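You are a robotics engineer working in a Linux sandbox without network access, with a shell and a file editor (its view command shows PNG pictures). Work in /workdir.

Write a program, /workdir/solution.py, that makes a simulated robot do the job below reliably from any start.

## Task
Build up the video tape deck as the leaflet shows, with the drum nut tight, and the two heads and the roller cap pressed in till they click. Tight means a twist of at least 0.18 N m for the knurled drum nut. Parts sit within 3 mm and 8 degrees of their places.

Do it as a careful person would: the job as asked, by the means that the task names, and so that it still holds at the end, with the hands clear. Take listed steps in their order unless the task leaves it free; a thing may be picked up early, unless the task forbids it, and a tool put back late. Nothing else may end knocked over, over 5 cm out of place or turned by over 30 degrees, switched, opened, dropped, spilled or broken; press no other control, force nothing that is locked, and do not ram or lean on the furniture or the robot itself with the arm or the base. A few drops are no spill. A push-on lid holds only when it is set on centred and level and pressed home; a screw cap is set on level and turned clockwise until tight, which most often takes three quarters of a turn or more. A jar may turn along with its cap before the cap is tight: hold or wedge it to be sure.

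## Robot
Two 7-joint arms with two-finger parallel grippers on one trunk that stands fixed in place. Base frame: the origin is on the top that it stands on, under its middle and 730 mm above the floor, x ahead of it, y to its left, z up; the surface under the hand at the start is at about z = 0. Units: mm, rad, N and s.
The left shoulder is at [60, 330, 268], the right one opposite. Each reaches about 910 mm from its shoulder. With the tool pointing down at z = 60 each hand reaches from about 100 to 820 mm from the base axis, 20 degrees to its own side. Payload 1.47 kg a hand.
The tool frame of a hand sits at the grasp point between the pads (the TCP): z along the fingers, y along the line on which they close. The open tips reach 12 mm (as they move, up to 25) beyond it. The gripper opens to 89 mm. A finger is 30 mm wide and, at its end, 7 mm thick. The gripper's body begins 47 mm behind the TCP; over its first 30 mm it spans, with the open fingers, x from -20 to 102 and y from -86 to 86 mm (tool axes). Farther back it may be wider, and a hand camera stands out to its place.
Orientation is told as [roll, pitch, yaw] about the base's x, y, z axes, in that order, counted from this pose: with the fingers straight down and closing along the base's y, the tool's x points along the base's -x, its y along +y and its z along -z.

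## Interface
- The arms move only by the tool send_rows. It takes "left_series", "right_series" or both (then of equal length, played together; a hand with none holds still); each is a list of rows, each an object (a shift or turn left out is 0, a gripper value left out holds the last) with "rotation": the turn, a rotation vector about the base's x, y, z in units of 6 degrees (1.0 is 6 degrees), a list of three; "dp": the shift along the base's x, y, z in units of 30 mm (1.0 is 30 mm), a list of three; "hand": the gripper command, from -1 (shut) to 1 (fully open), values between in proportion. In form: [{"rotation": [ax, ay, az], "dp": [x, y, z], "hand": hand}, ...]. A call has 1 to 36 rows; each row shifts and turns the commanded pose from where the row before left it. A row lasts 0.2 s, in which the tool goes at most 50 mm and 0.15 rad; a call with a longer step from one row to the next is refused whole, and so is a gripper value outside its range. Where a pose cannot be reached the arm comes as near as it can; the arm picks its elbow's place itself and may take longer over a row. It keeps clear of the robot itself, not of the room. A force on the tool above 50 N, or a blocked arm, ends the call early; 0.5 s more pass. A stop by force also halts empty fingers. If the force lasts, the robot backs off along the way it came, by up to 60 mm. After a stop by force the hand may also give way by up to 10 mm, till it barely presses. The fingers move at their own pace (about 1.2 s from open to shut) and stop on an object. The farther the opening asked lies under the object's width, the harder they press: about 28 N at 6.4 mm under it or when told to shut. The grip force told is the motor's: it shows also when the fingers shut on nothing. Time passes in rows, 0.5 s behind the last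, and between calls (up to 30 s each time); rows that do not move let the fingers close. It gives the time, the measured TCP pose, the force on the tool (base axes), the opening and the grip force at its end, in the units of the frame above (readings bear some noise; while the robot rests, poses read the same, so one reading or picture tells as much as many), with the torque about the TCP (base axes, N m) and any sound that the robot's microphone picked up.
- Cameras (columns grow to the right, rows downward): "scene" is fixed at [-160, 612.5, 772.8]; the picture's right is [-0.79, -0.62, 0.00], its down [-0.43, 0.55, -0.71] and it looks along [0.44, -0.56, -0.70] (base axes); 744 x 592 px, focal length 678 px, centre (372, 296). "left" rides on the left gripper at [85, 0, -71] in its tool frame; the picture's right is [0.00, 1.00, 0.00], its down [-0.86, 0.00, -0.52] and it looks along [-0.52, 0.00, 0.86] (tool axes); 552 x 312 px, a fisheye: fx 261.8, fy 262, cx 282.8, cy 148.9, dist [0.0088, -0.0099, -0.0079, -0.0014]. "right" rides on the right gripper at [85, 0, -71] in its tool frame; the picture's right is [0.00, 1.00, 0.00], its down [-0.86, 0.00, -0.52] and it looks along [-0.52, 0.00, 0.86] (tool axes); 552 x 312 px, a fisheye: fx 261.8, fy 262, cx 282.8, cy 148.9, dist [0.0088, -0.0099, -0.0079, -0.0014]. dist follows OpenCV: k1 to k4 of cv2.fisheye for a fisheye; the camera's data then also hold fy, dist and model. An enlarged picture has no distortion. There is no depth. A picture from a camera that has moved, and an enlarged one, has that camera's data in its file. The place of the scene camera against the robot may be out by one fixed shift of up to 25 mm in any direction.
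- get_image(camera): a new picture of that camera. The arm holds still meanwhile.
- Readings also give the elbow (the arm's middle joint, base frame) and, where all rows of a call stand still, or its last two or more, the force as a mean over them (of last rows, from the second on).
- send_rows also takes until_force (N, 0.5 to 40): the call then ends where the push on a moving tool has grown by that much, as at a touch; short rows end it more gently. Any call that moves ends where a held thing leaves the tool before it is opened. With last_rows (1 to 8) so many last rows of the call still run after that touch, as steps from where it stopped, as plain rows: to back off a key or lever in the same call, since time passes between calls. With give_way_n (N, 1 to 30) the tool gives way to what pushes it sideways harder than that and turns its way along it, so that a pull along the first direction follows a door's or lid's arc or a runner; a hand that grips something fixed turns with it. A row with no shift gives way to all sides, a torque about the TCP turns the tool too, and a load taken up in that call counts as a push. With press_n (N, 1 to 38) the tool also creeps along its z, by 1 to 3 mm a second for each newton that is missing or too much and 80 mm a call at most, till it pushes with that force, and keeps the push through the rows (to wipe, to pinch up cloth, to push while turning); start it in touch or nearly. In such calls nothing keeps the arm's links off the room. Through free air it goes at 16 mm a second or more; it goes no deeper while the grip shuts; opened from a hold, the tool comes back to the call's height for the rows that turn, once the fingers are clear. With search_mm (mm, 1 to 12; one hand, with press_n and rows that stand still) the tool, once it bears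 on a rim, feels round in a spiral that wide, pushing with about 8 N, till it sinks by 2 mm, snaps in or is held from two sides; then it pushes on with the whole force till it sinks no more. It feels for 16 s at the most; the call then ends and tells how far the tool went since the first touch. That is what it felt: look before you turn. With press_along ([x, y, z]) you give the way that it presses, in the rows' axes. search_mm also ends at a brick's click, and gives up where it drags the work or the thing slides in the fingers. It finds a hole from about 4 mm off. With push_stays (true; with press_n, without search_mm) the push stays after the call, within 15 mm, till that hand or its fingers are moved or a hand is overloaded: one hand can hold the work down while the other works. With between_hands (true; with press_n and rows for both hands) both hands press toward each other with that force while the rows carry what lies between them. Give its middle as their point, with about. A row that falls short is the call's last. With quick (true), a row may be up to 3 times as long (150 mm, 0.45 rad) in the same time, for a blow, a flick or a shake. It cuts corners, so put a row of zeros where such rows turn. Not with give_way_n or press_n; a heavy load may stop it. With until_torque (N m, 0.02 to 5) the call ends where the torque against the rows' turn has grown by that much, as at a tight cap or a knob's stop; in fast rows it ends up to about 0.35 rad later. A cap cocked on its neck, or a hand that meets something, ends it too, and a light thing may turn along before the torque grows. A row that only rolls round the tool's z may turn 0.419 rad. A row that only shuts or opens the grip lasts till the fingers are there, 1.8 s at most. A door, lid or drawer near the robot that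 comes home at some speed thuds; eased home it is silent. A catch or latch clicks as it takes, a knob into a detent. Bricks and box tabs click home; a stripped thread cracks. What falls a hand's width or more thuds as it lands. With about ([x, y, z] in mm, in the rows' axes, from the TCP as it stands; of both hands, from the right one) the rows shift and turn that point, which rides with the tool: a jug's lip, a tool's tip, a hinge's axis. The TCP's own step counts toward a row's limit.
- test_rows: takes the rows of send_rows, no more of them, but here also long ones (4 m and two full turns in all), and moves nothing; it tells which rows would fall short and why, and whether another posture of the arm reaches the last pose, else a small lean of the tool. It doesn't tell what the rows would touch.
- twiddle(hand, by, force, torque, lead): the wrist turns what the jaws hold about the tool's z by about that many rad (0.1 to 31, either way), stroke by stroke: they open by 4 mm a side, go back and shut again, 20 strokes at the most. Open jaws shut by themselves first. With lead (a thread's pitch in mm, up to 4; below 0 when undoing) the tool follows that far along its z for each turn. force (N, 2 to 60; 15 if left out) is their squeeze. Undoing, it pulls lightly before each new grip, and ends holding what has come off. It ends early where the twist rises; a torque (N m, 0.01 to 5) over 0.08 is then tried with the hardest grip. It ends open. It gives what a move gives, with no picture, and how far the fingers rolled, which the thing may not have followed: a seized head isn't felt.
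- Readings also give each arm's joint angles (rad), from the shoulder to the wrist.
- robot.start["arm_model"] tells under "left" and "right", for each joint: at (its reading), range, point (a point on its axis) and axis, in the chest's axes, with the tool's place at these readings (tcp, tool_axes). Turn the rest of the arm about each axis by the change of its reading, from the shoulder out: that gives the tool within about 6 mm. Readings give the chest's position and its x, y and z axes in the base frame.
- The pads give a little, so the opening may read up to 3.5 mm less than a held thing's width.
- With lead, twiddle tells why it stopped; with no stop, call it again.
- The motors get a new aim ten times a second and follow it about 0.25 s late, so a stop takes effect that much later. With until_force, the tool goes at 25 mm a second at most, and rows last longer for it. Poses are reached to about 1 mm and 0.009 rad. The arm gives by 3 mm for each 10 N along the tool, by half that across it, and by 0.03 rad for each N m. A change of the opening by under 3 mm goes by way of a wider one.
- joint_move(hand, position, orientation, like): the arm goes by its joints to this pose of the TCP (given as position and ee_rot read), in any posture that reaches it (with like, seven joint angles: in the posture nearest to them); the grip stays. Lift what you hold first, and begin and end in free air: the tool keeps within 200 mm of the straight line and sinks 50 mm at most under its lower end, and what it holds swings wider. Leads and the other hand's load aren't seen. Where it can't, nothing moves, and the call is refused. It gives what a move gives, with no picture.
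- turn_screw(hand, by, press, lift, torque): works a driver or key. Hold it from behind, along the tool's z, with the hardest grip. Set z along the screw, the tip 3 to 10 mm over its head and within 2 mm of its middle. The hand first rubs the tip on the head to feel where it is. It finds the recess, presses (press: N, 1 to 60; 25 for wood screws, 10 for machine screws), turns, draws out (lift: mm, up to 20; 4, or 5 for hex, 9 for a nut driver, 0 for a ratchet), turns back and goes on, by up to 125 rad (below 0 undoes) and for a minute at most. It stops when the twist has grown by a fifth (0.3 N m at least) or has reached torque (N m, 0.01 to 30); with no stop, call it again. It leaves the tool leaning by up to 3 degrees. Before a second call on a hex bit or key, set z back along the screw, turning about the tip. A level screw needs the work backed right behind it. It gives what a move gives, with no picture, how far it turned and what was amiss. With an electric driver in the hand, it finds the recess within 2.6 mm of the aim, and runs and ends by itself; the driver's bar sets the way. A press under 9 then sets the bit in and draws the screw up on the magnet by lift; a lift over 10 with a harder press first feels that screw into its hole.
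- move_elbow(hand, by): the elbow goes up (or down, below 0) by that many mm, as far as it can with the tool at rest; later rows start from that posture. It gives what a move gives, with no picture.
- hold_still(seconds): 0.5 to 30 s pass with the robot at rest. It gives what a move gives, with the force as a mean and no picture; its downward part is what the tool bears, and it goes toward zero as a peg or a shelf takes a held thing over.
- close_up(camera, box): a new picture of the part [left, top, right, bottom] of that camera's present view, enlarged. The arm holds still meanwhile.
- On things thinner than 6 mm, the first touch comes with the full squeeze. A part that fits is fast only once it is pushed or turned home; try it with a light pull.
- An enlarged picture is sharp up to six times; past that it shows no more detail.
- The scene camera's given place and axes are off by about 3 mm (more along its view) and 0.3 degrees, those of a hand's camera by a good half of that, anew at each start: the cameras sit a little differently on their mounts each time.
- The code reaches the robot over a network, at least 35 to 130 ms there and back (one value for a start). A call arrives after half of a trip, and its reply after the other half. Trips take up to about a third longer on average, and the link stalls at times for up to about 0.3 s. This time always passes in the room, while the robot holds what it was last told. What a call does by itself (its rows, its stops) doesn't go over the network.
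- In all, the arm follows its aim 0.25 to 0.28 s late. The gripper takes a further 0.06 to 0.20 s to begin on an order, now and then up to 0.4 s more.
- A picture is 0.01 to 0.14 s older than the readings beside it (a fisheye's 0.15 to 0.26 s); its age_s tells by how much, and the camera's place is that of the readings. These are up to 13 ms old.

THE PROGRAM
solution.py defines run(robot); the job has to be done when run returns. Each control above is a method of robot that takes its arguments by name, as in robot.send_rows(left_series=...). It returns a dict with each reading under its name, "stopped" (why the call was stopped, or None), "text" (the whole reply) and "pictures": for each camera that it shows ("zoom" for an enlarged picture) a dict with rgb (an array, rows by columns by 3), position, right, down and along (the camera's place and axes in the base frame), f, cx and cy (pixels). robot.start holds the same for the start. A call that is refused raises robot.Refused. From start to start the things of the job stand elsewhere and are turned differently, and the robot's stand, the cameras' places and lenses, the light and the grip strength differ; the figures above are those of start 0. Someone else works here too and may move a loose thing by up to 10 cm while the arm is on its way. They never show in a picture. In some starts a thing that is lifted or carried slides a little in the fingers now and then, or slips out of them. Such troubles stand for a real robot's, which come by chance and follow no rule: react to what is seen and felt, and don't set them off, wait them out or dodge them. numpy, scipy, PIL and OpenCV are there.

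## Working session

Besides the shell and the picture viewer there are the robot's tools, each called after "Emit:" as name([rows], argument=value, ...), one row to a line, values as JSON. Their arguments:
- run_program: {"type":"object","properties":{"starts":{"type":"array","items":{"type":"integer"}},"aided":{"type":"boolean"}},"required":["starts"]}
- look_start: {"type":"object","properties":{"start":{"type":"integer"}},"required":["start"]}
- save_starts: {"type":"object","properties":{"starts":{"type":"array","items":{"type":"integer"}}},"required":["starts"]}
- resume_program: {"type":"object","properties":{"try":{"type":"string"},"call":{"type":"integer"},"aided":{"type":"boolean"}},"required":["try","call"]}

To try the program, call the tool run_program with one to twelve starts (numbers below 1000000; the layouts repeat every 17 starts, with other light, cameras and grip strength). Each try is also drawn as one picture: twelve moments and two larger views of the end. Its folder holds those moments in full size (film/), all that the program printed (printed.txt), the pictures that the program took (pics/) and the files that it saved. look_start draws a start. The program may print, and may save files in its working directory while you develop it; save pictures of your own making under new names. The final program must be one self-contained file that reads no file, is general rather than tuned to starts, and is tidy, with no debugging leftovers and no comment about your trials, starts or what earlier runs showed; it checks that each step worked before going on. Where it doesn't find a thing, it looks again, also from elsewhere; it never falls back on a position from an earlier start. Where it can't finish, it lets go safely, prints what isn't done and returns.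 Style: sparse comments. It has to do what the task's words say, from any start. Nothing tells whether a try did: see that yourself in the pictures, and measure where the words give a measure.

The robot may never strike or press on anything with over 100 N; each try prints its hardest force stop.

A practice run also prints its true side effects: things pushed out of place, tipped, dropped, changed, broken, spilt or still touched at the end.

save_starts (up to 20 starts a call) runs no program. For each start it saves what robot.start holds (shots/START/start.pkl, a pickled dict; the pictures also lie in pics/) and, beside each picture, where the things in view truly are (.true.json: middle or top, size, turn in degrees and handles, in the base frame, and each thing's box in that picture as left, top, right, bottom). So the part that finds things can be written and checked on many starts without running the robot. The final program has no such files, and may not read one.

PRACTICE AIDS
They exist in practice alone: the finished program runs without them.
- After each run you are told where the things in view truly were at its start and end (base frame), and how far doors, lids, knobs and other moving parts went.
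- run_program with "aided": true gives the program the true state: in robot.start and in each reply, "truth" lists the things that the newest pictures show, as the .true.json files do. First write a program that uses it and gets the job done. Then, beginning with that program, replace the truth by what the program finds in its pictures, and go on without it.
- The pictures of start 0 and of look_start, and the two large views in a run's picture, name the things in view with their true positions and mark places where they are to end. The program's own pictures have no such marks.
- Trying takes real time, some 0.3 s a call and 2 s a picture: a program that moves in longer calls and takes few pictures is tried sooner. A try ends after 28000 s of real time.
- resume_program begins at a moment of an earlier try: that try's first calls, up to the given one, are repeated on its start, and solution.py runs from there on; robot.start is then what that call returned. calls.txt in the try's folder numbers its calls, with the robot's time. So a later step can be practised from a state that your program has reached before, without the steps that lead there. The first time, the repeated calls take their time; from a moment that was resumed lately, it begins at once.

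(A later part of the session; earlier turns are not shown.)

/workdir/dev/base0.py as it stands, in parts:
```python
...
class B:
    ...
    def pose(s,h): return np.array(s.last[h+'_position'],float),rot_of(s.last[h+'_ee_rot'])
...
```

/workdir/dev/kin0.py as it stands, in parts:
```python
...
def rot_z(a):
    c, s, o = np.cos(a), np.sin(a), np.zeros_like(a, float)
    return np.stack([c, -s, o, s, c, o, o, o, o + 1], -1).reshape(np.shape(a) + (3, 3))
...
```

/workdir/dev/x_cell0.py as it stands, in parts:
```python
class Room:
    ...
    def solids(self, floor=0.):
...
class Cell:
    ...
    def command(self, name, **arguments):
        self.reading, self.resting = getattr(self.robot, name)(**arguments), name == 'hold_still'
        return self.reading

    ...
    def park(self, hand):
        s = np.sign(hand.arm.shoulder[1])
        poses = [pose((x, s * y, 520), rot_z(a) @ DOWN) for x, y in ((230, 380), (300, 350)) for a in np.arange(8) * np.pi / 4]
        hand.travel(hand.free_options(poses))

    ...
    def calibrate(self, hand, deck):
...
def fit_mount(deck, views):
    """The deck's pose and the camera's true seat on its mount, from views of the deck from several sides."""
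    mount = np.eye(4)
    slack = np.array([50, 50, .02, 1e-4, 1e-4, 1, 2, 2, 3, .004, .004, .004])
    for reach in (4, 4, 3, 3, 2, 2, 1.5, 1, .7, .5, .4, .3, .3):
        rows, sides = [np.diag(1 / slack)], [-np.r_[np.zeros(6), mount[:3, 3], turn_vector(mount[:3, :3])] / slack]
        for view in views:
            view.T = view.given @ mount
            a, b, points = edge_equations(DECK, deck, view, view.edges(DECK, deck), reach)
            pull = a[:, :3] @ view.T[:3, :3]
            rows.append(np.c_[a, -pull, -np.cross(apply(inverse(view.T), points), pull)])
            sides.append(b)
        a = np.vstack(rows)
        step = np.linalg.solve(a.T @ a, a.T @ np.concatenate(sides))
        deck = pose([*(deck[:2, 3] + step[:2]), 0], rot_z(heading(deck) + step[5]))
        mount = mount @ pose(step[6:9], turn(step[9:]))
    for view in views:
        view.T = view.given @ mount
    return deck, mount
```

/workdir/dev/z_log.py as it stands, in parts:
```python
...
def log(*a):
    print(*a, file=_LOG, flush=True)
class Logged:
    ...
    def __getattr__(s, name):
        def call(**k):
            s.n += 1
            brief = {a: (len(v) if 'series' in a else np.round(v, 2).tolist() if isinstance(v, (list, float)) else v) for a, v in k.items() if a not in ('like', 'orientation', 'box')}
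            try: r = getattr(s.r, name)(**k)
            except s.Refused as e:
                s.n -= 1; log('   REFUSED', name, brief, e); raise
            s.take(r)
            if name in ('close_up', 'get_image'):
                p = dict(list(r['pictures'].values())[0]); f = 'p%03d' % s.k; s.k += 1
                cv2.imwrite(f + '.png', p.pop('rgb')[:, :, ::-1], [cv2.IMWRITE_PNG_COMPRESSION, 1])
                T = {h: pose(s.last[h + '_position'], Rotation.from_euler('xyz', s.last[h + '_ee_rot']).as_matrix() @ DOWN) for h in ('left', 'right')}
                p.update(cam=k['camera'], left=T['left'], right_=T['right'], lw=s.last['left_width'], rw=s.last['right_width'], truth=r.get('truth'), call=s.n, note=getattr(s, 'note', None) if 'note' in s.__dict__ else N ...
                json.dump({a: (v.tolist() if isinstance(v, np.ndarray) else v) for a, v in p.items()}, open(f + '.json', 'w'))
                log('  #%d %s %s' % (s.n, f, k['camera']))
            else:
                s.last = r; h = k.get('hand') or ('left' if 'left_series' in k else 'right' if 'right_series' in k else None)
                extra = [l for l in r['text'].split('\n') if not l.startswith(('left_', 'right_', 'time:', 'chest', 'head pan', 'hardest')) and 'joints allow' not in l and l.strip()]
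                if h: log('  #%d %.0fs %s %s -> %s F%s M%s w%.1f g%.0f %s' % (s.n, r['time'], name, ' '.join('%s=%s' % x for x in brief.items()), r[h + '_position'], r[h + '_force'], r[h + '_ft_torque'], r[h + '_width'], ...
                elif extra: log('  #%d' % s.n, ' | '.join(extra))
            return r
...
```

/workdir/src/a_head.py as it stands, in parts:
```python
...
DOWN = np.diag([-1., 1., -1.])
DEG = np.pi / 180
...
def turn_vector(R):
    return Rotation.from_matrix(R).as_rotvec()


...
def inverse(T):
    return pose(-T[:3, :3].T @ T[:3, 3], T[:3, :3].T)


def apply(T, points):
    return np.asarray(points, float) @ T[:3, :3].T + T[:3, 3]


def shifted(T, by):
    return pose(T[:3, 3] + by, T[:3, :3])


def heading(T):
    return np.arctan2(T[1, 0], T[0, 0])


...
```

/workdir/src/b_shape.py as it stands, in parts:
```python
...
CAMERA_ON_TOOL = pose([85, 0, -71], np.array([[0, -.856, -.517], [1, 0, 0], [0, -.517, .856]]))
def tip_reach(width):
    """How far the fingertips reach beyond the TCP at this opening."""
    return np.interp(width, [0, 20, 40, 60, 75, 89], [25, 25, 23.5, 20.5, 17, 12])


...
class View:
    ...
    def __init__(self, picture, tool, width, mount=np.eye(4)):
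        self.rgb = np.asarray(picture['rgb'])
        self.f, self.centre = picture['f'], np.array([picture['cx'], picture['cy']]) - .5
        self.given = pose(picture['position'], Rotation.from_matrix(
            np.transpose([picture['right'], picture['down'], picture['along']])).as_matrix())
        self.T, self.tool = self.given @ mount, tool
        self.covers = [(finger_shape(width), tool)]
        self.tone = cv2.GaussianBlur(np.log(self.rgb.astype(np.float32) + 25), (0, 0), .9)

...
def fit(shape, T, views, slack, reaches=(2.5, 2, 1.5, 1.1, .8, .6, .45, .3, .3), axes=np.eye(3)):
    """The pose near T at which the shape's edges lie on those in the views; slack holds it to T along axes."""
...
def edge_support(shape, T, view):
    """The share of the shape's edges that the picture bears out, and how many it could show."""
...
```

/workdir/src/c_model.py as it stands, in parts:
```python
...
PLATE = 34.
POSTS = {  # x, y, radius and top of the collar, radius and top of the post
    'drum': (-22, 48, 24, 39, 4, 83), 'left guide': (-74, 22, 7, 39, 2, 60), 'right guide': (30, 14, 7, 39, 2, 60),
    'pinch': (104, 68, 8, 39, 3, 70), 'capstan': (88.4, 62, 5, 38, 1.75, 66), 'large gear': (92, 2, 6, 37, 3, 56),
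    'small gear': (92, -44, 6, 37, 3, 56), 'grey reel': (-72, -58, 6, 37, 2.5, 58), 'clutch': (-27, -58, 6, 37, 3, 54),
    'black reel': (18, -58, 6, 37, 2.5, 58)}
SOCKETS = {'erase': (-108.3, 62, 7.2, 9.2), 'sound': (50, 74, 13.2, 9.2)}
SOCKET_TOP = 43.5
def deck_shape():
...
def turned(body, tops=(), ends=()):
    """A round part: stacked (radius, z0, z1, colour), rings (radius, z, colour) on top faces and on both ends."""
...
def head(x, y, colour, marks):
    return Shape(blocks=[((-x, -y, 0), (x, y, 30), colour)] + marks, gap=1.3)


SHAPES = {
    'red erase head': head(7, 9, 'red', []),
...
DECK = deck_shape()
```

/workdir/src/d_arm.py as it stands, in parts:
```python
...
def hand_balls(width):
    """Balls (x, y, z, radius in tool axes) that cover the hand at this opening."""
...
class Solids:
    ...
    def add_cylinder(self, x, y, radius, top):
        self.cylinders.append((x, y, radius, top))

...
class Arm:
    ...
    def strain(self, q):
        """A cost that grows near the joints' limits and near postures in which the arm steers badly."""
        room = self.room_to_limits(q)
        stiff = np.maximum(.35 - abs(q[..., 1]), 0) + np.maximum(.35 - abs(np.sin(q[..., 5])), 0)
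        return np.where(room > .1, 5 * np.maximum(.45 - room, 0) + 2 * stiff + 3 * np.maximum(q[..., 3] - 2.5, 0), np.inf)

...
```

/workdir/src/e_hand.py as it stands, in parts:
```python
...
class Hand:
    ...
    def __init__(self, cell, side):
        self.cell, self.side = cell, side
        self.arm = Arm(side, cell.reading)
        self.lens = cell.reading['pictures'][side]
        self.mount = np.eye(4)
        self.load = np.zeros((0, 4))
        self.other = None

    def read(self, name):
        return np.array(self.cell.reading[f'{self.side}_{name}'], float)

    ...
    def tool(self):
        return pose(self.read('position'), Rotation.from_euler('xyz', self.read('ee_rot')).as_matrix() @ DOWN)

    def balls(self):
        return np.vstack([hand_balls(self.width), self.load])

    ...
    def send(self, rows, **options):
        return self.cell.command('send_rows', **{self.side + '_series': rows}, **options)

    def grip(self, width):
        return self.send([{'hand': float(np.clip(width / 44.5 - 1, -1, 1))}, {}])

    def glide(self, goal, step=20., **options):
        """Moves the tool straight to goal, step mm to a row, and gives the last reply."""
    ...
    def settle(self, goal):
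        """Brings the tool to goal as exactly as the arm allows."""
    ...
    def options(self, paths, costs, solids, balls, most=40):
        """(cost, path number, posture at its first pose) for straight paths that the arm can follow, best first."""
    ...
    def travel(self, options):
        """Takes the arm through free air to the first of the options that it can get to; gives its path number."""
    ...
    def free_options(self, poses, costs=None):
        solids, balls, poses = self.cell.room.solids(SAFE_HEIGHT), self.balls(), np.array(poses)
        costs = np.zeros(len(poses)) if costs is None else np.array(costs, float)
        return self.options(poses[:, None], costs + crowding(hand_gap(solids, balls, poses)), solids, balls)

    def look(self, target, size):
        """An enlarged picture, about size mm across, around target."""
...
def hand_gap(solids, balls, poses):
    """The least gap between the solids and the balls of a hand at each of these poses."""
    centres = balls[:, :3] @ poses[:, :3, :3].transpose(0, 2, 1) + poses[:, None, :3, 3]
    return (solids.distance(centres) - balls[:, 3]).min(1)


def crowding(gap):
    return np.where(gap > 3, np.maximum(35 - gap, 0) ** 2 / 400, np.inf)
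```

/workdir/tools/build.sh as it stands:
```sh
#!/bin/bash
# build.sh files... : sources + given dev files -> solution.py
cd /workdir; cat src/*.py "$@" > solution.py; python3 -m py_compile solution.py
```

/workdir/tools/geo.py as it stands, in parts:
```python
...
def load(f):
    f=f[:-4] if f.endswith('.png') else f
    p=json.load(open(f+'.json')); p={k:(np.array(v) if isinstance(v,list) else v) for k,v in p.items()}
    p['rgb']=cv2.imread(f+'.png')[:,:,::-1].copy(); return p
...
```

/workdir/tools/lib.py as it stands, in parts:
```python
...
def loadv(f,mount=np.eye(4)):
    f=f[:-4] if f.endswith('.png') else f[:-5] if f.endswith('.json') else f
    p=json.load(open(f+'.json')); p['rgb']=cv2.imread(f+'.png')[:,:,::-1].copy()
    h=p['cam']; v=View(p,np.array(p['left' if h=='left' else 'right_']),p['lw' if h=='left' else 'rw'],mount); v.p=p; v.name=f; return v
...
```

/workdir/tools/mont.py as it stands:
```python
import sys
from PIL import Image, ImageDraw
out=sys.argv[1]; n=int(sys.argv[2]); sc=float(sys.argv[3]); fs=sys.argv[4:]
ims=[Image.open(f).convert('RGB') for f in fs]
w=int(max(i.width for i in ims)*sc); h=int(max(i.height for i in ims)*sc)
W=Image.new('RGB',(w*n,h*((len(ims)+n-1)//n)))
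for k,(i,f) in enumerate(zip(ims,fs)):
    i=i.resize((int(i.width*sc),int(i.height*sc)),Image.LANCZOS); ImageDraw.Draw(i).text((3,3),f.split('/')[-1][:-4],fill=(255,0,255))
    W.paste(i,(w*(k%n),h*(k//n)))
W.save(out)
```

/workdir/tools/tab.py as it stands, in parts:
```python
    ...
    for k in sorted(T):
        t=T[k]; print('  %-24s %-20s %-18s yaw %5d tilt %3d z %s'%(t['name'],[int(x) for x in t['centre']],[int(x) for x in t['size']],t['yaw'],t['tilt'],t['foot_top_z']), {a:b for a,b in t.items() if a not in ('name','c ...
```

Emit:
run_program(starts=[9], aided=true)

```text
start 9: the program ran to its end; ended at 177 s after 118 calls; force stops 0; side effects: none; picture: runs/007_start9/film.png
truly, at the start (base frame, mm): video tape deck middle [335.0, -8.0, 42.0], turned -12.0 degrees; large white gear middle [512.0, -245.0, 17.0], turned 84.0 degrees; small blue gear middle [496.0, -321.0, 19.0], turned -145.0 degrees; grey reel table middle [420.0, -182.0, 21.0], turned 102.0 degrees; black reel table middle [431.0, -282.0, 22.0], turned -169.0 degrees; orange clutch wheel middle [214.0, -272.0, 19.0], turned 104.0 degrees; dull lower drum middle [214.0, 234.0, 18.0], turned -149.0 degrees; green-topped head drum middle [557.0, 305.0, 8.0], turned 85.0 degrees; white guide roller middle [267.0, 341.0, 22.0], turned 155.0 degrees; white guide roller middle [416.0, 321.0, 22.0], turned -81.0 degrees; rubber pinch roller middle [338.0, -167.0, 11.0], turned 115.0 degrees; knurled drum nut middle [326.0, 224.0, 16.0], turned -84.0 degrees; red erase head middle [212.0, 387.0, 24.0], turned 25.0 degrees; silver sound head middle [431.0, 234.0, 24.0], turned 87.0 degrees; yellow roller cap middle [237.0, -446.0, 6.0], turned -28.0 degrees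; parts carton middle [343.0, 563.0, 343.0], turned 170.0 degrees
truly, at the end (base frame, mm): video tape deck middle [335.0, -8.0, 42.0], turned -12.0 degrees; large white gear middle [512.0, -245.0, 17.0], turned 84.0 degrees; small blue gear middle [496.0, -321.0, 19.0], turned -145.0 degrees; grey reel table middle [420.0, -182.0, 21.0], turned 102.0 degrees; black reel table middle [431.0, -282.0, 22.0], turned -169.0 degrees; orange clutch wheel middle [214.0, -272.0, 19.0], turned 104.0 degrees; dull lower drum middle [214.0, 234.0, 18.0], turned -149.0 degrees; green-topped head drum middle [557.0, 305.0, 8.0], turned 85.0 degrees; white guide roller middle [267.0, 341.0, 22.0], turned 155.0 degrees; white guide roller middle [416.0, 321.0, 22.0], turned -81.0 degrees; rubber pinch roller middle [338.0, -167.0, 11.0], turned 115.0 degrees; knurled drum nut middle [326.0, 224.0, 16.0], turned -84.0 degrees; red erase head middle [212.0, 387.0, 24.0], turned 25.0 degrees; silver sound head middle [431.0, 234.0, 24.0], turned 87.0 degrees; yellow roller cap middle [237.0, -446.0, 6.0], turned -28.0 degrees; gear board middle [354.0, -300.0, 5.0], turned -88.0 degrees
right [336.73  -8.     0.  ] -12.478410788829544 [ 0.1  -0.64 -1.63] [0.08 0.04 0.16] [np.float64(0.66), np.float64(0.72), np.float64(0.69), np.float64(0.68)] 33.6721613407135
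left [334.91  -7.89   0.  ] -12.442719002671092 [-0.08 -0.09  1.01] [-0.24 -0.11  0.06] [np.float64(0.61), np.float64(0.66), np.float64(0.62), np.float64(0.59)] 62.79270029067993
touch 0 0.0 24.200000000000003 [ 0.5 -0.1  1. ]
touch 15 14.9 25.4 [-0.1  0.8  0.4]
touch 28 28.2 25.0 [ 0.1 -0.4 -0.5]
touch 45 44.6 23.9 [ 0.8  0.  -0.2]
touch 60 60.1 21.299999999999997 [ 0.2 -0.3  0.4]
touch 75 75.5 17.1 [-0.5 -0.6  0.2]
```

```bash
cd /workdir; grep -v "joint_move\| p0" runs/007_start9/log.txt | cut -c1-260 | head -30; grep -c joint_move runs/007_start9/log.txt; python3 tools/mont.py out/m.png 4 .7 runs/007_start9/p00{0,1,2,3,8,9}.png runs/007_start9/p01{0,1}.png
```

```text
  #60 98s send_rows left_series=2 -> [326.7, -21.5, 134.1] F[-0.2, 0.2, 0.7] M[0.0, 0.02, -0.01] w0.0 g18 
  #62 101s send_rows left_series=4 -> [327.4, -22.1, 67.4] F[0.4, -0.2, -0.8] M[0.02, 0.02, -0.01] w0.0 g18 
miss [ 0.6  -0.64  0.4 ] [0. 0. 0.]
miss [ 0.5  -0.74  0.4 ]
  #64 103s send_rows left_series=1 -> [326.6, -21.2, 67.5] F[-0.4, -0.5, -0.3] M[-0.01, -0.02, 0.01] w0.0 g18 
  #65 104s send_rows left_series=1 -> [326.5, -21.3, 66.5] F[0.0, -0.1, 0.4] M[-0.01, 0.0, 0.01] w0.0 g18 
  #66 104s send_rows left_series=1 -> [327.2, -21.8, 66.3] F[-0.3, -0.1, -0.1] M[-0.02, 0.0, 0.0] w0.0 g19 
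settled [ 0.4  -0.34 -0.7 ] [-0.02 -0.11 -0.  ]
  #67 109s send_rows left_series=31 until_force=3 -> [326.8, -21.2, 58.2] F[-0.4, -0.2, 0.3] M[0.0, -0.02, 0.0] w0.0 g17 stopped in row 18 (left hand): the force on the tool changed by as much as was asked; the commanded pose now lies on the row's line, as far
  #69 111s send_rows left_series=1 -> [326.1, -21.5, 72.8] F[0.6, -0.2, -0.3] M[0.01, -0.01, -0.03] w0.0 g18 
  #70 112s send_rows left_series=2 -> [326.1, -21.4, 72.6] F[0.1, -0.2, -0.1] M[0.01, 0.01, 0.03] w14.9 g0 
  #72 114s send_rows left_series=1 -> [326.6, -21.1, 66.8] F[0.1, 0.6, -0.3] M[-0.01, 0.01, 0.03] w14.9 g0 
miss [-0.2   0.36 -0.2 ] [-0.02 -0.11 -0.  ]
miss [-0.1   0.36 -0.2 ]
  #74 116s send_rows left_series=1 -> [327.6, -22.2, 66.5] F[-0.2, 0.3, 0.1] M[-0.03, 0.0, -0.01] w14.9 g0 
  #75 117s send_rows left_series=1 -> [326.7, -21.1, 66.5] F[0.1, -0.1, -0.1] M[0.03, -0.01, 0.0] w14.9 g0 
  #76 118s send_rows left_series=1 -> [326.8, -21.1, 67.6] F[0.1, -0.2, 0.3] M[-0.01, 0.0, -0.02] w14.9 g0 
settled [0.   0.36 0.6 ] [-0.02 -0.11 -0.  ]
  #77 123s send_rows left_series=34 until_force=3 -> [327.1, -21.7, 59.4] F[0.0, -0.3, 0.4] M[0.01, 0.02, 0.01] w14.9 g0 stopped in row 22 (left hand): the force on the tool changed by as much as was asked; the commanded pose now lies on the row's line, as far
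  #79 125s send_rows left_series=1 -> [326.4, -20.1, 70.5] F[-0.6, 0.0, -0.4] M[0.01, 0.03, 0.02] w14.9 g0 
  #80 126s send_rows left_series=2 -> [326.3, -20.2, 70.3] F[0.3, 0.0, 0.0] M[0.0, 0.0, -0.01] w28.2 g0 
  #82 128s send_rows left_series=1 -> [327.8, -22.0, 66.7] F[-0.2, -0.6, 0.9] M[0.01, 0.01, 0.02] w28.2 g0 
miss [ 1.   -0.54  0.3 ] [-0.02 -0.11 -0.  ]
miss [ 0.9  -0.54  0.5 ]
  #84 130s send_rows left_series=1 -> [326.1, -21.6, 66.5] F[0.3, 0.2, 0.0] M[0.04, 0.0, -0.01] w28.2 g0 
  #85 130s send_rows left_series=1 -> [327.1, -21.9, 66.8] F[-0.4, 0.2, -0.2] M[0.02, 0.04, -0.04] w28.2 g0 
  #86 131s send_rows left_series=1 -> [326.3, -20.4, 66.7] F[-0.3, -0.2, -0.3] M[-0.03, -0.02, -0.02] w28.2 g0 
settled [-0.5   1.06  0.3 ] [-0.14 -0.09 -0.  ]
  #87 136s send_rows left_series=33 until_force=3 -> [325.9, -21.5, 59.0] F[0.3, -0.7, 0.0] M[0.01, 0.02, -0.01] w28.2 g0 stopped in row 18 (left hand): the force on the tool changed by as much as was asked; the commanded pose now lies on the row's line, as fa
  #89 138s send_rows left_series=1 -> [327.2, -21.0, 71.8] F[-0.3, -0.2, 1.4] M[0.0, 0.0, 0.01] w28.2 g0 
27
```

View /workdir/out/m.png

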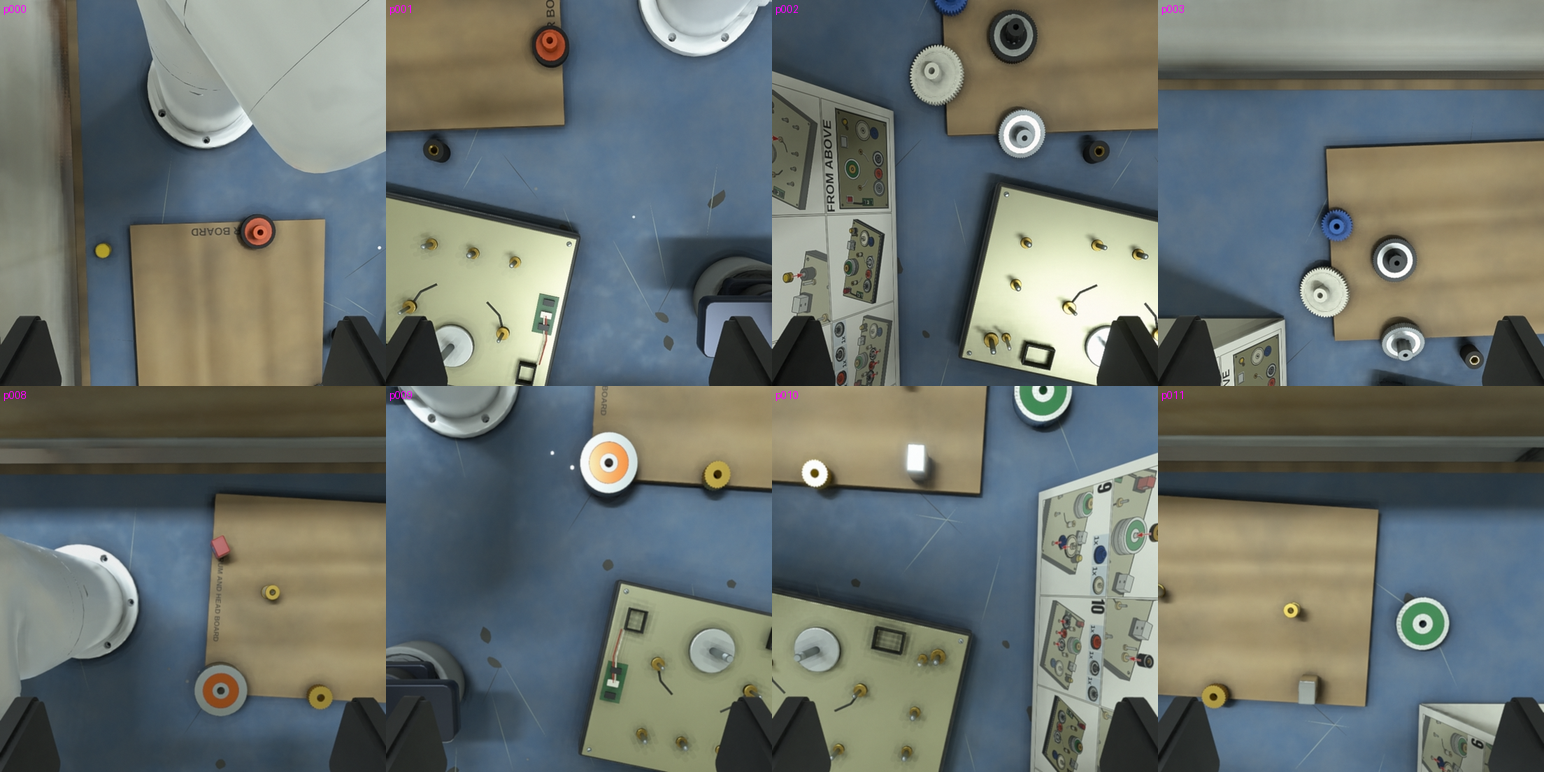

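```bash
cd /workdir; grep "#67 " runs/007_start9/log.txt | cut -c120-; python3 - <<'E'
exec(open('/workdir/tools/lib.py').read())
for i in (4,5,6,7,12,13,14,15):
    v=loadv('runs/007_start9/p%03d'%i); d=v.T[:3,2]; print(i,v.eye,'az %.0f el %.0f'%(np.degrees(heading(v.tool)),np.degrees(np.arcsin(-d[2]))), (inverse(v.tool@CAMERA_ON_TOOL)@v.given)[:3,3], turn_vector((inverse(v.tool@CAMERA_ON_TOOL)@v.given)[:3,:3])/DEG)
E
cat > dev/y_exp2.py <<'E'
def run(robot):
    robot = Logged(robot); cell = Cell(robot); L, R = cell.hands
    try: experiment(robot, cell, L, R)
    except Exception: print(traceback.format_exc()[-900:])
def true_pose(robot, name, k=0):
    t = robot.truth[name][k]; return pose(np.array(t['centre']) - [0, 0, t['size'][2] / 2], rot_z(t['yaw'] * DEG))
def experiment(robot, cell, L, R):
    cell.park(L); hand = R
    deck = true_pose(robot, 'video tape deck'); deck[2, 3] = 0
    spot = apply(deck, [-5, -15, PLATE])
    hand.travel(hand.free_options([pose(spot + [0, 0, 100], rot_z(a) @ DOWN) for a in np.arange(8) * .8]))
    rng = np.random.default_rng(1); cmd = np.zeros(3); rec = []
    for k in range(14):
        d = rng.normal(size=3) * (.7 if k < 7 else 6); cmd += d
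        hand.send([{'dp': (d / 30).tolist()}])
        v = hand.look(spot, 200)
        D = fit(DECK, deck, [v], [9, 9, 9, .001, .001, .1], (4, 3, 3, 2, 1.5, 1, .7, .5, .3, .3, .3))
        rec.append(np.r_[hand.tool[:3, 3] - cmd, hand.arm.tool(hand.q)[:3, 3] - cmd, v.eye - cmd, v.eye - cmd - (D[:3, 3] - deck[:3, 3]) - np.cross(turn_vector(D[:3, :3] @ deck[:3, :3].T), spot - D[:3, 3]), turn_vector(v.T[:3, :3]) / DEG])
    rec = np.array(rec); print('reading-cmd | FK-cmd | cam-cmd | seen-cmd | cam rot'); print(rec - rec.mean(0))
E
tools/build.sh dev/x_cell0.py dev/z_log.py dev/y_exp2.py
```

```text
7 stopped in row 18 (left hand): the force on the tool changed by as much as was asked; the commanded pose now lies on the row's line, as far along as the tool got
4 [299.4  -7.8 301.6] az -0 el 90 [ 0.08 -1.4  -0.27] [ 0.05  0.   -0.  ]
5 [ 335.8 -134.2  272.6] az 90 el 70 [0.89 0.09 0.22] [-0.04  0.1  -0.03]
6 [373.4  -8.5 301.5] az 180 el 90 [-0.7   0.7  -0.16] [-0.09  0.03 -0.09]
7 [336.5  74.4 290.7] az -90 el 80 [-1.38 -0.43 -0.26] [ 0.   -0.07 -0.04]
12 [297.1  -8.1 300.6] az -0 el 90 [0.1  0.49 0.77] [ 0.16  0.02 -0.06]
13 [334.5 -91.3 289.7] az 90 el 80 [-0.74  0.05  0.78] [ 0.06  0.11 -0.01]
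14 [371.5  -8.  300.6] az 180 el 90 [-0.29 -0.82  0.68] [-0.08  0.01 -0.06]
15 [333.6 118.7 271.4] az -90 el 70 [0.82 0.13 0.63] [-0.01 -0.08  0.  ]
```

Emit:
run_program(starts=[9], aided=true)

```text
start 9: the program ran to its end; ended at 35 s after 45 calls; force stops 0; side effects: none; picture: runs/008_start9/film.png
truly, at the start (base frame, mm): video tape deck middle [335.0, -8.0, 42.0], turned -12.0 degrees; large white gear middle [512.0, -245.0, 17.0], turned 84.0 degrees; small blue gear middle [496.0, -321.0, 19.0], turned -145.0 degrees; grey reel table middle [420.0, -182.0, 21.0], turned 102.0 degrees; black reel table middle [431.0, -282.0, 22.0], turned -169.0 degrees; orange clutch wheel middle [214.0, -272.0, 19.0], turned 104.0 degrees; dull lower drum middle [214.0, 234.0, 18.0], turned -149.0 degrees; green-topped head drum middle [557.0, 305.0, 8.0], turned 85.0 degrees; white guide roller middle [267.0, 341.0, 22.0], turned 155.0 degrees; white guide roller middle [416.0, 321.0, 22.0], turned -81.0 degrees; rubber pinch roller middle [338.0, -167.0, 11.0], turned 115.0 degrees; knurled drum nut middle [326.0, 224.0, 16.0], turned -84.0 degrees; red erase head middle [212.0, 387.0, 24.0], turned 25.0 degrees; silver sound head middle [431.0, 234.0, 24.0], turned 87.0 degrees; yellow roller cap middle [237.0, -446.0, 6.0], turned -28.0 degrees; parts carton middle [343.0, 563.0, 343.0], turned 170.0 degrees
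truly, at the end (base frame, mm): video tape deck middle [335.0, -8.0, 42.0], turned -12.0 degrees; large white gear middle [512.0, -245.0, 17.0], turned 84.0 degrees; small blue gear middle [496.0, -321.0, 19.0], turned -145.0 degrees; grey reel table middle [420.0, -182.0, 21.0], turned 102.0 degrees; black reel table middle [431.0, -282.0, 22.0], turned -169.0 degrees; orange clutch wheel middle [214.0, -272.0, 19.0], turned 104.0 degrees; dull lower drum middle [214.0, 234.0, 18.0], turned -149.0 degrees; green-topped head drum middle [557.0, 305.0, 8.0], turned 85.0 degrees; white guide roller middle [267.0, 341.0, 22.0], turned 155.0 degrees; white guide roller middle [416.0, 321.0, 22.0], turned -81.0 degrees; rubber pinch roller middle [338.0, -167.0, 11.0], turned 115.0 degrees; knurled drum nut middle [326.0, 224.0, 16.0], turned -84.0 degrees; red erase head middle [212.0, 387.0, 24.0], turned 25.0 degrees; silver sound head middle [431.0, 234.0, 24.0], turned 87.0 degrees; yellow roller cap middle [237.0, -446.0, 6.0], turned -28.0 degrees; parts carton middle [343.0, 563.0, 343.0], turned 170.0 degrees
reading-cmd | FK-cmd | cam-cmd | seen-cmd | cam rot
[[-0.35 -0.03  0.2  -0.45  0.19  0.23 -0.42 -0.28  0.3  -0.31 -0.1   0.24  0.01 -0.    0.01]
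 [ 0.56 -0.66 -0.11  0.46 -0.44 -0.08  0.49 -0.91 -0.02  0.6  -0.72 -0.06  0.01 -0.    0.01]
 [ 0.04 -0.87  0.74  0.28 -0.81  0.82  0.16 -0.82  0.63  0.04 -0.79  0.65  0.01 -0.01 -0.01]
 [-0.17 -0.89  0.35  0.08 -0.83  0.43 -0.04 -0.84  0.25 -0.15 -0.81  0.27  0.01 -0.01 -0.01]
 [ 0.35 -0.78  0.69  0.59 -0.71  0.77  0.47 -0.73  0.58  0.37 -0.7   0.6   0.01 -0.01 -0.01]
 [ 0.33  0.3   0.8   0.21 -0.28  0.64  0.36  0.35  0.69  0.26  0.28  0.79  0.   -0.01 -0.03]
 [ 0.57 -0.52  0.69  0.86 -0.8   0.97  0.4  -0.47  0.78  0.41 -0.54  0.73 -0.    0.    0.01]
 [-0.37  0.51  0.65 -0.09  0.59  0.93 -0.44  0.46  0.74 -0.28  0.5   0.74  0.    0.   -0.02]
 [-0.31  0.25  0.3  -1.17  0.37 -0.24 -0.28  0.3   0.09 -0.39  0.24  0.22 -0.01  0.    0.01]
 [-0.67 -0.24 -1.01 -0.32 -0.23 -0.86 -0.64 -0.09 -0.81 -0.67 -0.19 -1.01  0.    0.02 -0.01]
 [ 0.12  0.24 -0.54  0.07  0.12 -0.48  0.15  0.39 -0.45  0.06  0.32 -0.48 -0.02  0.01  0.01]
 [ 0.16  0.16 -1.32 -0.19  0.63 -1.42  0.29  0.41 -1.23  0.34  0.19 -1.23  0.   -0.    0.05]
 [ 0.05  1.44 -0.32 -0.14  1.15 -0.6  -0.22  1.19 -0.53 -0.06  1.21 -0.43 -0.01  0.01  0.  ]
 [-0.31  1.11 -1.12 -0.19  1.04 -1.11 -0.28  1.06 -1.03 -0.22  1.12 -1.02 -0.01  0.01 -0.01]]
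```

```bash
cd /workdir; python3 - <<'E'
exec(open('/workdir/tools/lib.py').read())
import pickle
for s in range(0,17,2):
    st=pickle.load(open('shots/%d/start.pkl'%s,'rb')); o=''
    for h in('left','right'):
        p=st['pictures'][h]; G=pose(p['position'],np.transpose([p['right'],p['down'],p['along']])); T=pose(st[h+'_position'],Rotation.from_euler('xyz',st[h+'_ee_rot']).as_matrix()@DOWN)
        D=inverse(T@CAMERA_ON_TOOL)@G; o+=' %s %s f%.0f c(%.0f,%.0f) %s'%(D[:3,3],turn_vector(D[:3,:3])/DEG,p['f'],p['cx'],p['cy'],p['rgb'].shape[:2])
    print(s,o)
exec(open('dev/x_cell0.py').read())
for ids in ((4,5,6,7),(12,13,14,15)):
    V=[loadv('runs/007_start9/p%03d'%i) for i in ids]
    for v in V: v.given=v.tool@CAMERA_ON_TOOL
    D,M=fit_mount(pose((335,-8,0),rot_z(-12*DEG)),V); print(D[:3,3],heading(D)/DEG,M[:3,3],turn_vector(M[:3,:3])/DEG)
    for v in V: E=fit(DECK,D,[v],[9,9,9,.01,.01,.1],(1,.7,.5,.3,.3,.3)); print('   ',E[:3,3]-D[:3,3],turn_vector(E[:3,:3]@D[:3,:3].T)/DEG,edge_support(DECK,D,v))
E
```

```text
0  [ 0.1  -0.84  0.69] [-0.01 -0.05  0.03] f262 c(283,149) (312, 552) [-0.9  -0.03 -0.14] [ 0.01 -0.13  0.08] f262 c(283,149) (312, 552)
2  [ 0.43 -1.    0.68] [ 0.13 -0.02 -0.04] f262 c(283,149) (312, 552) [-1.17 -0.07 -0.27] [ 0.11  0.   -0.05] f262 c(283,149) (312, 552)
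4  [ 0.7  -0.07  0.89] [-0.02 -0.03 -0.06] f262 c(283,149) (312, 552) [-0.6  -0.84 -0.74] [-0.   -0.04 -0.05] f262 c(283,149) (312, 552)
6  [-0.7  -0.41  0.68] [-0.05  0.09  0.05] f262 c(283,149) (312, 552) [0.6  0.98 0.12] [-0.06  0.08  0.08] f262 c(283,149) (312, 552)
8  [-0.4  -1.05  0.63] [-0.06 -0.04  0.06] f262 c(283,149) (312, 552) [0.8  0.46 0.4 ] [-0.04 -0.04  0.09] f262 c(283,149) (312, 552)
10  [ 0.21 -1.2   0.71] [ 0.03 -0.02  0.08] f262 c(283,149) (312, 552) [-0.4   0.63  0.5 ] [0.07 0.06 0.06] f262 c(283,149) (312, 552)
12  [ 0.2  -0.16  0.84] [0.03 0.01 0.1 ] f262 c(283,149) (312, 552) [-0.1  -0.82 -0.38] [0.   0.01 0.1 ] f262 c(283,149) (312, 552)
14  [ 0.4  -0.64  0.67] [-0.02  0.01 -0.08] f262 c(283,149) (312, 552) [-1.1  -0.21 -0.24] [-0.03  0.02 -0.09] f262 c(283,149) (312, 552)
16  [ 0.4  -0.24  0.79] [ 0.03 -0.   -0.01] f262 c(283,149) (312, 552) [-0.8  -0.24 -0.38] [ 0.05  0.01 -0.02] f262 c(283,149) (312, 552)
[335.19  -7.61   0.  ] -12.38047317696258 [-0.31 -0.84 -1.7 ] [0.08 0.09 0.03]
    [ 0.04 -0.15 -0.01] [-0.01 -0.12  0.04] (np.float64(0.6604467010792827), 1067)
    [-0.1   0.04  0.25] [-0.02 -0.11 -0.05] (np.float64(0.7197142223076239), 1208)
    [ 0.14 -0.15  0.06] [-0.12 -0.12 -0.04] (np.float64(0.686444272269137), 1010)
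    [-0.09  0.07 -0.14] [ 0.01 -0.1   0.02] (np.float64(0.684027192104534), 1006)
[335.05  -7.87   0.  ] -12.29957653270014 [-0.22  0.53  1.86] [-0.09 -0.06 -0.13]
    [ 0.   -0.02  0.03] [-0.02  0.13 -0.04] (np.float64(0.6445755365059203), 1071)
    [ 0.05 -0.18 -0.01] [-0.19 -0.01  0.03] (np.float64(0.6576741351151364), 1115)
    [-0.26  0.12  0.12] [-0.03 -0.17 -0.03] (np.float64(0.6491442266529587), 1017)
    [ 0.17 -0.05 -0.  ] [-0.13  0.05  0.01] (np.float64(0.6252687766908761), 1158)
```

```bash
cd /workdir; python3 - <<'E'
s=open('src/b_shape.py').read()
a=s.index("        self.given = pose("); b=s.index("        self.covers")
s=s[:a]+"        self.tool, self.T = tool, tool @ CAMERA_ON_TOOL @ mount\n"+s[b:]
open('src/b_shape.py','w').write(s)
s=open('dev/x_cell0.py').read()
s=s.replace('view.given @ mount','view.tool @ CAMERA_ON_TOOL @ mount')
open('dev/x_cell0.py','w').write(s)
s=open('src/c_model.py').read()
a=s.index("SHAPES = {")
s=s[:a]+'''class Part:
    """A part: its shape, where it may be gripped (half widths, heights), and its seat and entry height on the deck."""

    def __init__(self, name, shape, half, zone, seat, entry, clicks=False, two_ended=False):
        self.name, self.shape, self.zone, self.clicks, self.two_ended = name, shape, zone, clicks, two_ended
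        self.half, self.entry, self.seat = np.ones(2) * half, entry, pose(seat)
        self.round = len(shape.rounds) > 0
        self.height = shape.points[:, 2].max()
        self.radius = np.hypot(*shape.points[:, :2].T).max()
        self.T, self.fitted = None, False

    def middle(self, T=None):
        return apply(self.T if T is None else T, [0, 0, self.height / 2])


def parts_in_order():
    """The parts in the order of the leaflet's steps."""
    def on(post, above=0):
        x, y, _, collar, _, top = POSTS[post]
        return (x, y, collar + above), top

    def into(socket):
        return (*SOCKETS[socket][:2], PLATE), SOCKET_TOP

    def wheel(name, post, radius, hub, height, colours, rings, hole):
        shape = turned([(radius, 0, 8, colours[0]), (hub, 8, height, colours[1])], [(r, 8, c) for r, c in rings], [(hole, 'hole')])
        return Part(name, shape, hub, (10.5, height), *on(post))

    guide = turned([(7.5, 0, 2.5, 'brass'), (6.5, 2.5, 22.5, 'white'), (7.5, 22.5, 25, 'brass')], [], [(3, 'hole')])
    return [
        Part('sound head', head(13, 9, 'steel', []), (13, 9), (14, 30), *into('sound'), clicks=True),
        Part('erase head', head(7, 9, 'red', []), (7, 9), (14, 30), *into('erase'), clicks=True),
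        Part('lower drum', turned([(29, 0, 18, 'steel')], [(20, 18, 'orange'), (9, 18, 'steel')], [(4.5, 'hole')]),
             29, (4, 18), *on('drum')),
        Part('head drum', turned([(29, 0, 16, 'mirror')], [(24, 16, 'green'), (11, 16, 'mirror')], [(4.5, 'hole')]),
             29, (4, 16), *on('drum', 18)),
        Part('drum nut', turned([(13.2, 2, 14, 'brass')], [], [(4.2, 'hole')]), 13, (4, 14), *on('drum', 34)),
        Part('pinch roller', turned([(10.7, 0, 22, 'black')], [], [(5.3, 'brass'), (3.3, 'hole')]),
             10.7, (6, 22), *on('pinch'), two_ended=True),
        Part('roller cap', turned([(8, 0, 11, 'yellow'), (7, 11, 11.95, 'yellow')]), 8, (3, 12), *on('pinch', 22), clicks=True),
        Part('guide roller', guide, 7.5, (8, 25), *on('left guide'), two_ended=True),
        Part('guide roller', guide, 7.5, (8, 25), *on('right guide'), two_ended=True),
        wheel('small gear', 'small gear', 16.5, 8, 20, ('blue', 'blue'), [(11, 'blue')], 3.3),
        wheel('large gear', 'large gear', 27.5, 8, 20, ('ivory', 'ivory'), [(22, 'ivory')], 3.3),
        wheel('clutch wheel', 'clutch', 19, 8, 20, ('black', 'orange'), [(14, 'orange')], 3.3),
        wheel('black reel', 'black reel', 25, 9, 26, ('black', 'black'), [(20, 'white'), (14, 'black')], 2.8),
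        wheel('grey reel', 'grey reel', 25, 9, 26, ('grey', 'grey'), [(20, 'white'), (14, 'grey')], 2.8)]


DECK = deck_shape()


'''
open('src/c_model.py','w').write(s)
E
cat >> dev/z_log.py <<'E'
TRUE_NAMES = {'sound head': 'silver sound head', 'erase head': 'red erase head', 'lower drum': 'dull lower drum', 'head drum': 'green-topped head drum', 'drum nut': 'knurled drum nut', 'pinch roller': 'rubber pinch roller', 'roller cap': 'yellow roller cap', 'guide roller': 'white guide roller', 'small gear': 'small blue gear', 'large gear': 'large white gear', 'clutch wheel': 'orange clutch wheel', 'black reel': 'black reel table', 'grey reel': 'grey reel table'}
E
cat > dev/y_exp3.py <<'E'
def run(robot):
    robot = Logged(robot); cell = Cell(robot); L, R = cell.hands
    try: experiment(robot, cell, L, R)
    except Exception: print(traceback.format_exc()[-900:])
def true_pose(t):
    return pose(np.array(t['centre']) - [0, 0, t['size'][2] / 2], rot_z(t['yaw'] * DEG))
def rel(A, B):
    D = inverse(A) @ B; return np.r_[D[:3, 3], turn_vector(D[:3, :3]) / DEG]
def experiment(robot, cell, L, R):
    parts = parts_in_order(); room = cell.room; room.left = 500; room.leaflet = pose((640, 0, 0)); room.leaflet_reach = 215
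    for hand in (R, L):
        cell.park(hand.other)
        deck = true_pose(robot.truth['video tape deck'][0]); deck[2, 3] = 0
        deck, views = cell.calibrate(hand, deck)
    guides = list(robot.truth['white guide roller'])
    for part in parts:
        t = guides.pop() if 'guide' in part.name else robot.truth[TRUE_NAMES[part.name]][0]
        part.T = true_pose(t); part.tilt = t['tilt']
    last = L
    for part in parts:
        if part.tilt: continue
        log('=====', part.name)
        hand = L if part.T[1, 3] > 0 else R
        if hand is not last: cell.park(last)
        last = hand
        S = room.solids(0)
        yaws = np.arange(12) * np.pi / 6 if part.round else np.arange(4) * np.pi / 2
        widths = [2 * part.half[1 - k % 2] for k in range(len(yaws))]
        holds = [pose((0, 0, part.zone[0] + tip_reach(w)), rot_z(a) @ DOWN) for a, w in zip(yaws, widths)]
        paths = np.array([[shifted(part.T @ H, [0, 0, 110]), part.T @ H] for H in holds]); balls = hand_balls(widths[0] + 16)
        k = hand.travel(hand.options(paths, crowding(hand_gap(S, balls[balls[:, 3] > 12], paths[:, 1])), S, balls[balls[:, 3] > 12])); H, w = holds[k], widths[k]
        hand.grip(w + 16)
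        v1 = hand.look(part.middle(), 90); T0 = part.T; part.T = fit(part.shape, part.T, [v1], [2, 2, .5, .01, .01, .05])
        hand.glide(shifted(part.T @ H, [0, 0, part.height - part.zone[0] + 12]))
        v2 = hand.look(part.middle(), 90); part.T = fit(part.shape, part.T, [v1, v2], [2, 2, 1, .02, .02, .05]); log('fit', rel(T0, part.T), edge_support(part.shape, part.T, v2))
        part.T = pose(part.T[:3, 3], rot_z(heading(part.T)))
        hand.glide(part.T @ H, 4, until_force=6); hand.settle(part.T @ H)
        held = inverse(hand.tool) @ part.T; held[1, 3] = 0
        hand.grip(0); log('width', w, hand.width)
        hand.glide(shifted(hand.tool, [0, 0, 120]), 12)
        seat = deck @ part.seat
        spins = np.arange(12) * np.pi / 6 if part.round else [0, np.pi]
        S = room.solids(0)
        for x, y, _, _, r, top in POSTS.values():
            X = apply(deck, [x, y, 0])
            if np.hypot(*(X - seat[:3, 3])[:2]) > 3: S.add_cylinder(X[0], X[1], r, top)
        for o in parts:
            if o.fitted and np.hypot(*(o.T - seat)[:2, 3]) > 3: S.add_cylinder(*o.T[:2, 3], o.radius, o.T[2, 3] + o.height)
        G = np.array([seat @ pose(R=rot_z(a)) @ inverse(held) for a in spins]); balls = hand_balls(w + 12)
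        paths = np.array([[shifted(g, [0, 0, 110 - seat[2, 3]]), g] for g in G])
        k = hand.travel(hand.options(paths, crowding(hand_gap(S, balls, G) + 2) + (hand.arm.strain(hand.q) * 0), S, balls[balls[:, 3] > 12])); spin = pose(R=rot_z(spins[k]))
        def see(size):
            nonlocal deck, held
            v = hand.look((apply(hand.tool @ held, [0, 0, 0]) + seat[:3, 3]) / 2, size)
            T = fit(part.shape, hand.tool @ held, [v], [2, .3, 1, .01, .04, .01], axes=hand.tool[:3, :3]); new = inverse(hand.tool) @ T
            sup = edge_support(part.shape, T, v)
            v.covers += [(part.shape, T)] + [(o.shape, o.T) for o in parts if o.fitted]
            D = fit(DECK, deck, [v], [5, 5, .5, .001, .001, .05]); log('held', rel(held, new), sup, 'deck', rel(deck, D), edge_support(DECK, D, v))
            deck = pose([*D[:2, 3], 0], rot_z(heading(D))); held = new
        see(220); seat = deck @ part.seat
        hand.glide(shifted(seat @ spin @ inverse(held), [0, 0, part.entry - seat[2, 3] + 6]), 12)
        see(130); seat = deck @ part.seat; G = seat @ spin @ inverse(held)
        hand.settle(shifted(G, [0, 0, part.entry - seat[2, 3] + 3]))
        r = hand.glide(shifted(G, [0, 0, -3]), 1.2, until_force=6); log('off seat', hand.tool[:3, 3] - G[:3, 3])
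        if part.clicks:
            r = hand.send([{}] * 10, press_n=25); log('off seat', hand.tool[:3, 3] - G[:3, 3], {a: b for a, b in r.items() if not a.startswith(('left', 'right', 'text', 'truth'))})
        elif 'nut' in part.name:
            for _ in range(3):
                q0 = hand.q; r = cell.command('twiddle', hand=hand.side, by=12, force=25, torque=.28, lead=1.25); log('off seat', hand.tool[:3, 3] - G[:3, 3], hand.q - q0, {a: b for a, b in r.items() if not a.startswith(('left', 'right', 'text', 'truth'))})
                if r['stopped'] or 'twist' in r['text']: break
        elif hand.tool[2, 3] - G[2, 3] > 2.5:
            r = hand.send([{}] * 4, press_n=8, search_mm=4); log('off seat', hand.tool[:3, 3] - G[:3, 3])
        hand.grip(w + 12)
        hand.glide(shifted(hand.tool, [0, 0, 115 - seat[2, 3] - part.zone[0]]), 12)
        v = hand.look(part.middle(seat), 90); part.T = fit(part.shape, seat, [v], [.3, .3, 5, .01, .01, .03]); part.fitted = True
        print(part.name, rel(seat, part.T), '%.2f' % edge_support(part.shape, part.T, v)[0], robot.truth[TRUE_NAMES[part.name]][0]['foot_top_z'])
    cell.park(last)
E
tools/build.sh dev/x_cell0.py dev/z_log.py dev/y_exp3.py
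```

```text
(no output)
```

Emit:
run_program(starts=[9], aided=true)

```text
start 9: the program ran to its end; ended at 467 s after 223 calls; force stops 0; side effects: none; picture: runs/009_start9/film.png
truly, at the start (base frame, mm): video tape deck middle [335.0, -8.0, 42.0], turned -12.0 degrees; large white gear middle [512.0, -245.0, 17.0], turned 84.0 degrees; small blue gear middle [496.0, -321.0, 19.0], turned -145.0 degrees; grey reel table middle [420.0, -182.0, 21.0], turned 102.0 degrees; black reel table middle [431.0, -282.0, 22.0], turned -169.0 degrees; orange clutch wheel middle [214.0, -272.0, 19.0], turned 104.0 degrees; dull lower drum middle [214.0, 234.0, 18.0], turned -149.0 degrees; green-topped head drum middle [557.0, 305.0, 8.0], turned 85.0 degrees; white guide roller middle [267.0, 341.0, 22.0], turned 155.0 degrees; white guide roller middle [416.0, 321.0, 22.0], turned -81.0 degrees; rubber pinch roller middle [338.0, -167.0, 11.0], turned 115.0 degrees; knurled drum nut middle [326.0, 224.0, 16.0], turned -84.0 degrees; red erase head middle [212.0, 387.0, 24.0], turned 25.0 degrees; silver sound head middle [431.0, 234.0, 24.0], turned 87.0 degrees; yellow roller cap middle [237.0, -446.0, 6.0], turned -28.0 degrees; parts carton middle [343.0, 563.0, 343.0], turned 170.0 degrees
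truly, at the end (base frame, mm): video tape deck middle [335.0, -8.0, 42.0], turned -12.0 degrees; large white gear middle [512.0, -242.0, 16.0], turned 78.0 degrees; small blue gear middle [492.0, -313.0, 19.0], turned -144.0 degrees; grey reel table middle [414.0, -165.0, 18.0], turned 108.0 degrees; black reel table middle [425.0, -273.0, 22.0], turned -167.0 degrees; orange clutch wheel middle [207.0, -267.0, 19.0], turned 105.0 degrees; dull lower drum middle [324.0, 44.0, 49.0], turned -162.0 degrees; green-topped head drum middle [324.0, 44.0, 66.0], turned 20.0 degrees; white guide roller middle [267.0, 341.0, 22.0], turned 155.0 degrees; white guide roller middle [416.0, 321.0, 22.0], turned -81.0 degrees; rubber pinch roller middle [451.0, 37.0, 50.0], turned -102.0 degrees; knurled drum nut middle [324.0, 44.0, 81.0], turned -17.0 degrees; red erase head middle [237.0, 77.0, 49.0], turned -12.0 degrees; silver sound head middle [401.0, 54.0, 53.0], turned -12.0 degrees; yellow roller cap middle [237.0, -446.0, 6.0], turned -28.0 degrees; tape deck leaflet middle [655.0, 0.0, 133.0], turned -90.0 degrees
sound head [-0.16 -0.05  4.5  -0.26  0.36 -0.02] 0.65 [34.0, 72.0]
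erase head [-0.06  0.2   2.27 -0.59 -0.04 -0.1 ] 0.47 [37.0, 61.0]
lower drum [-0.26  0.22  1.22 -0.15 -0.24 -0.  ] 0.80 [40.0, 58.0]
head drum [ 0.18  0.55  0.63 -0.14  0.21 -0.01] 0.79 [58.0, 74.0]
drum nut [ 0.35 -0.14  1.2  -0.02  0.28 -0.  ] 0.53 [74.0, 88.0]
pinch roller [-0.21 -0.03  1.01  0.15 -0.58  0.  ] 0.73 [39.0, 61.0]
Traceback (most recent call last):
  File "solution.py", line 862, in run
    try: experiment(robot, cell, L, R)
         ~~~~~~~~~~^^^^^^^^^^^^^^^^^^^
  File "solution.py", line 890, in experiment
    k = hand.travel(hand.options(paths, crowding(hand_gap(S, balls[balls[:, 3] > 12], paths[:, 1])), S, balls[balls[:, 3] > 12])); H, w = holds[k], widths[k]
  File "solution.py", line 712, in travel
    raise Trouble(f'the {self.side} arm finds no free way')
<run_path>.Trouble: the right arm finds no free way
```

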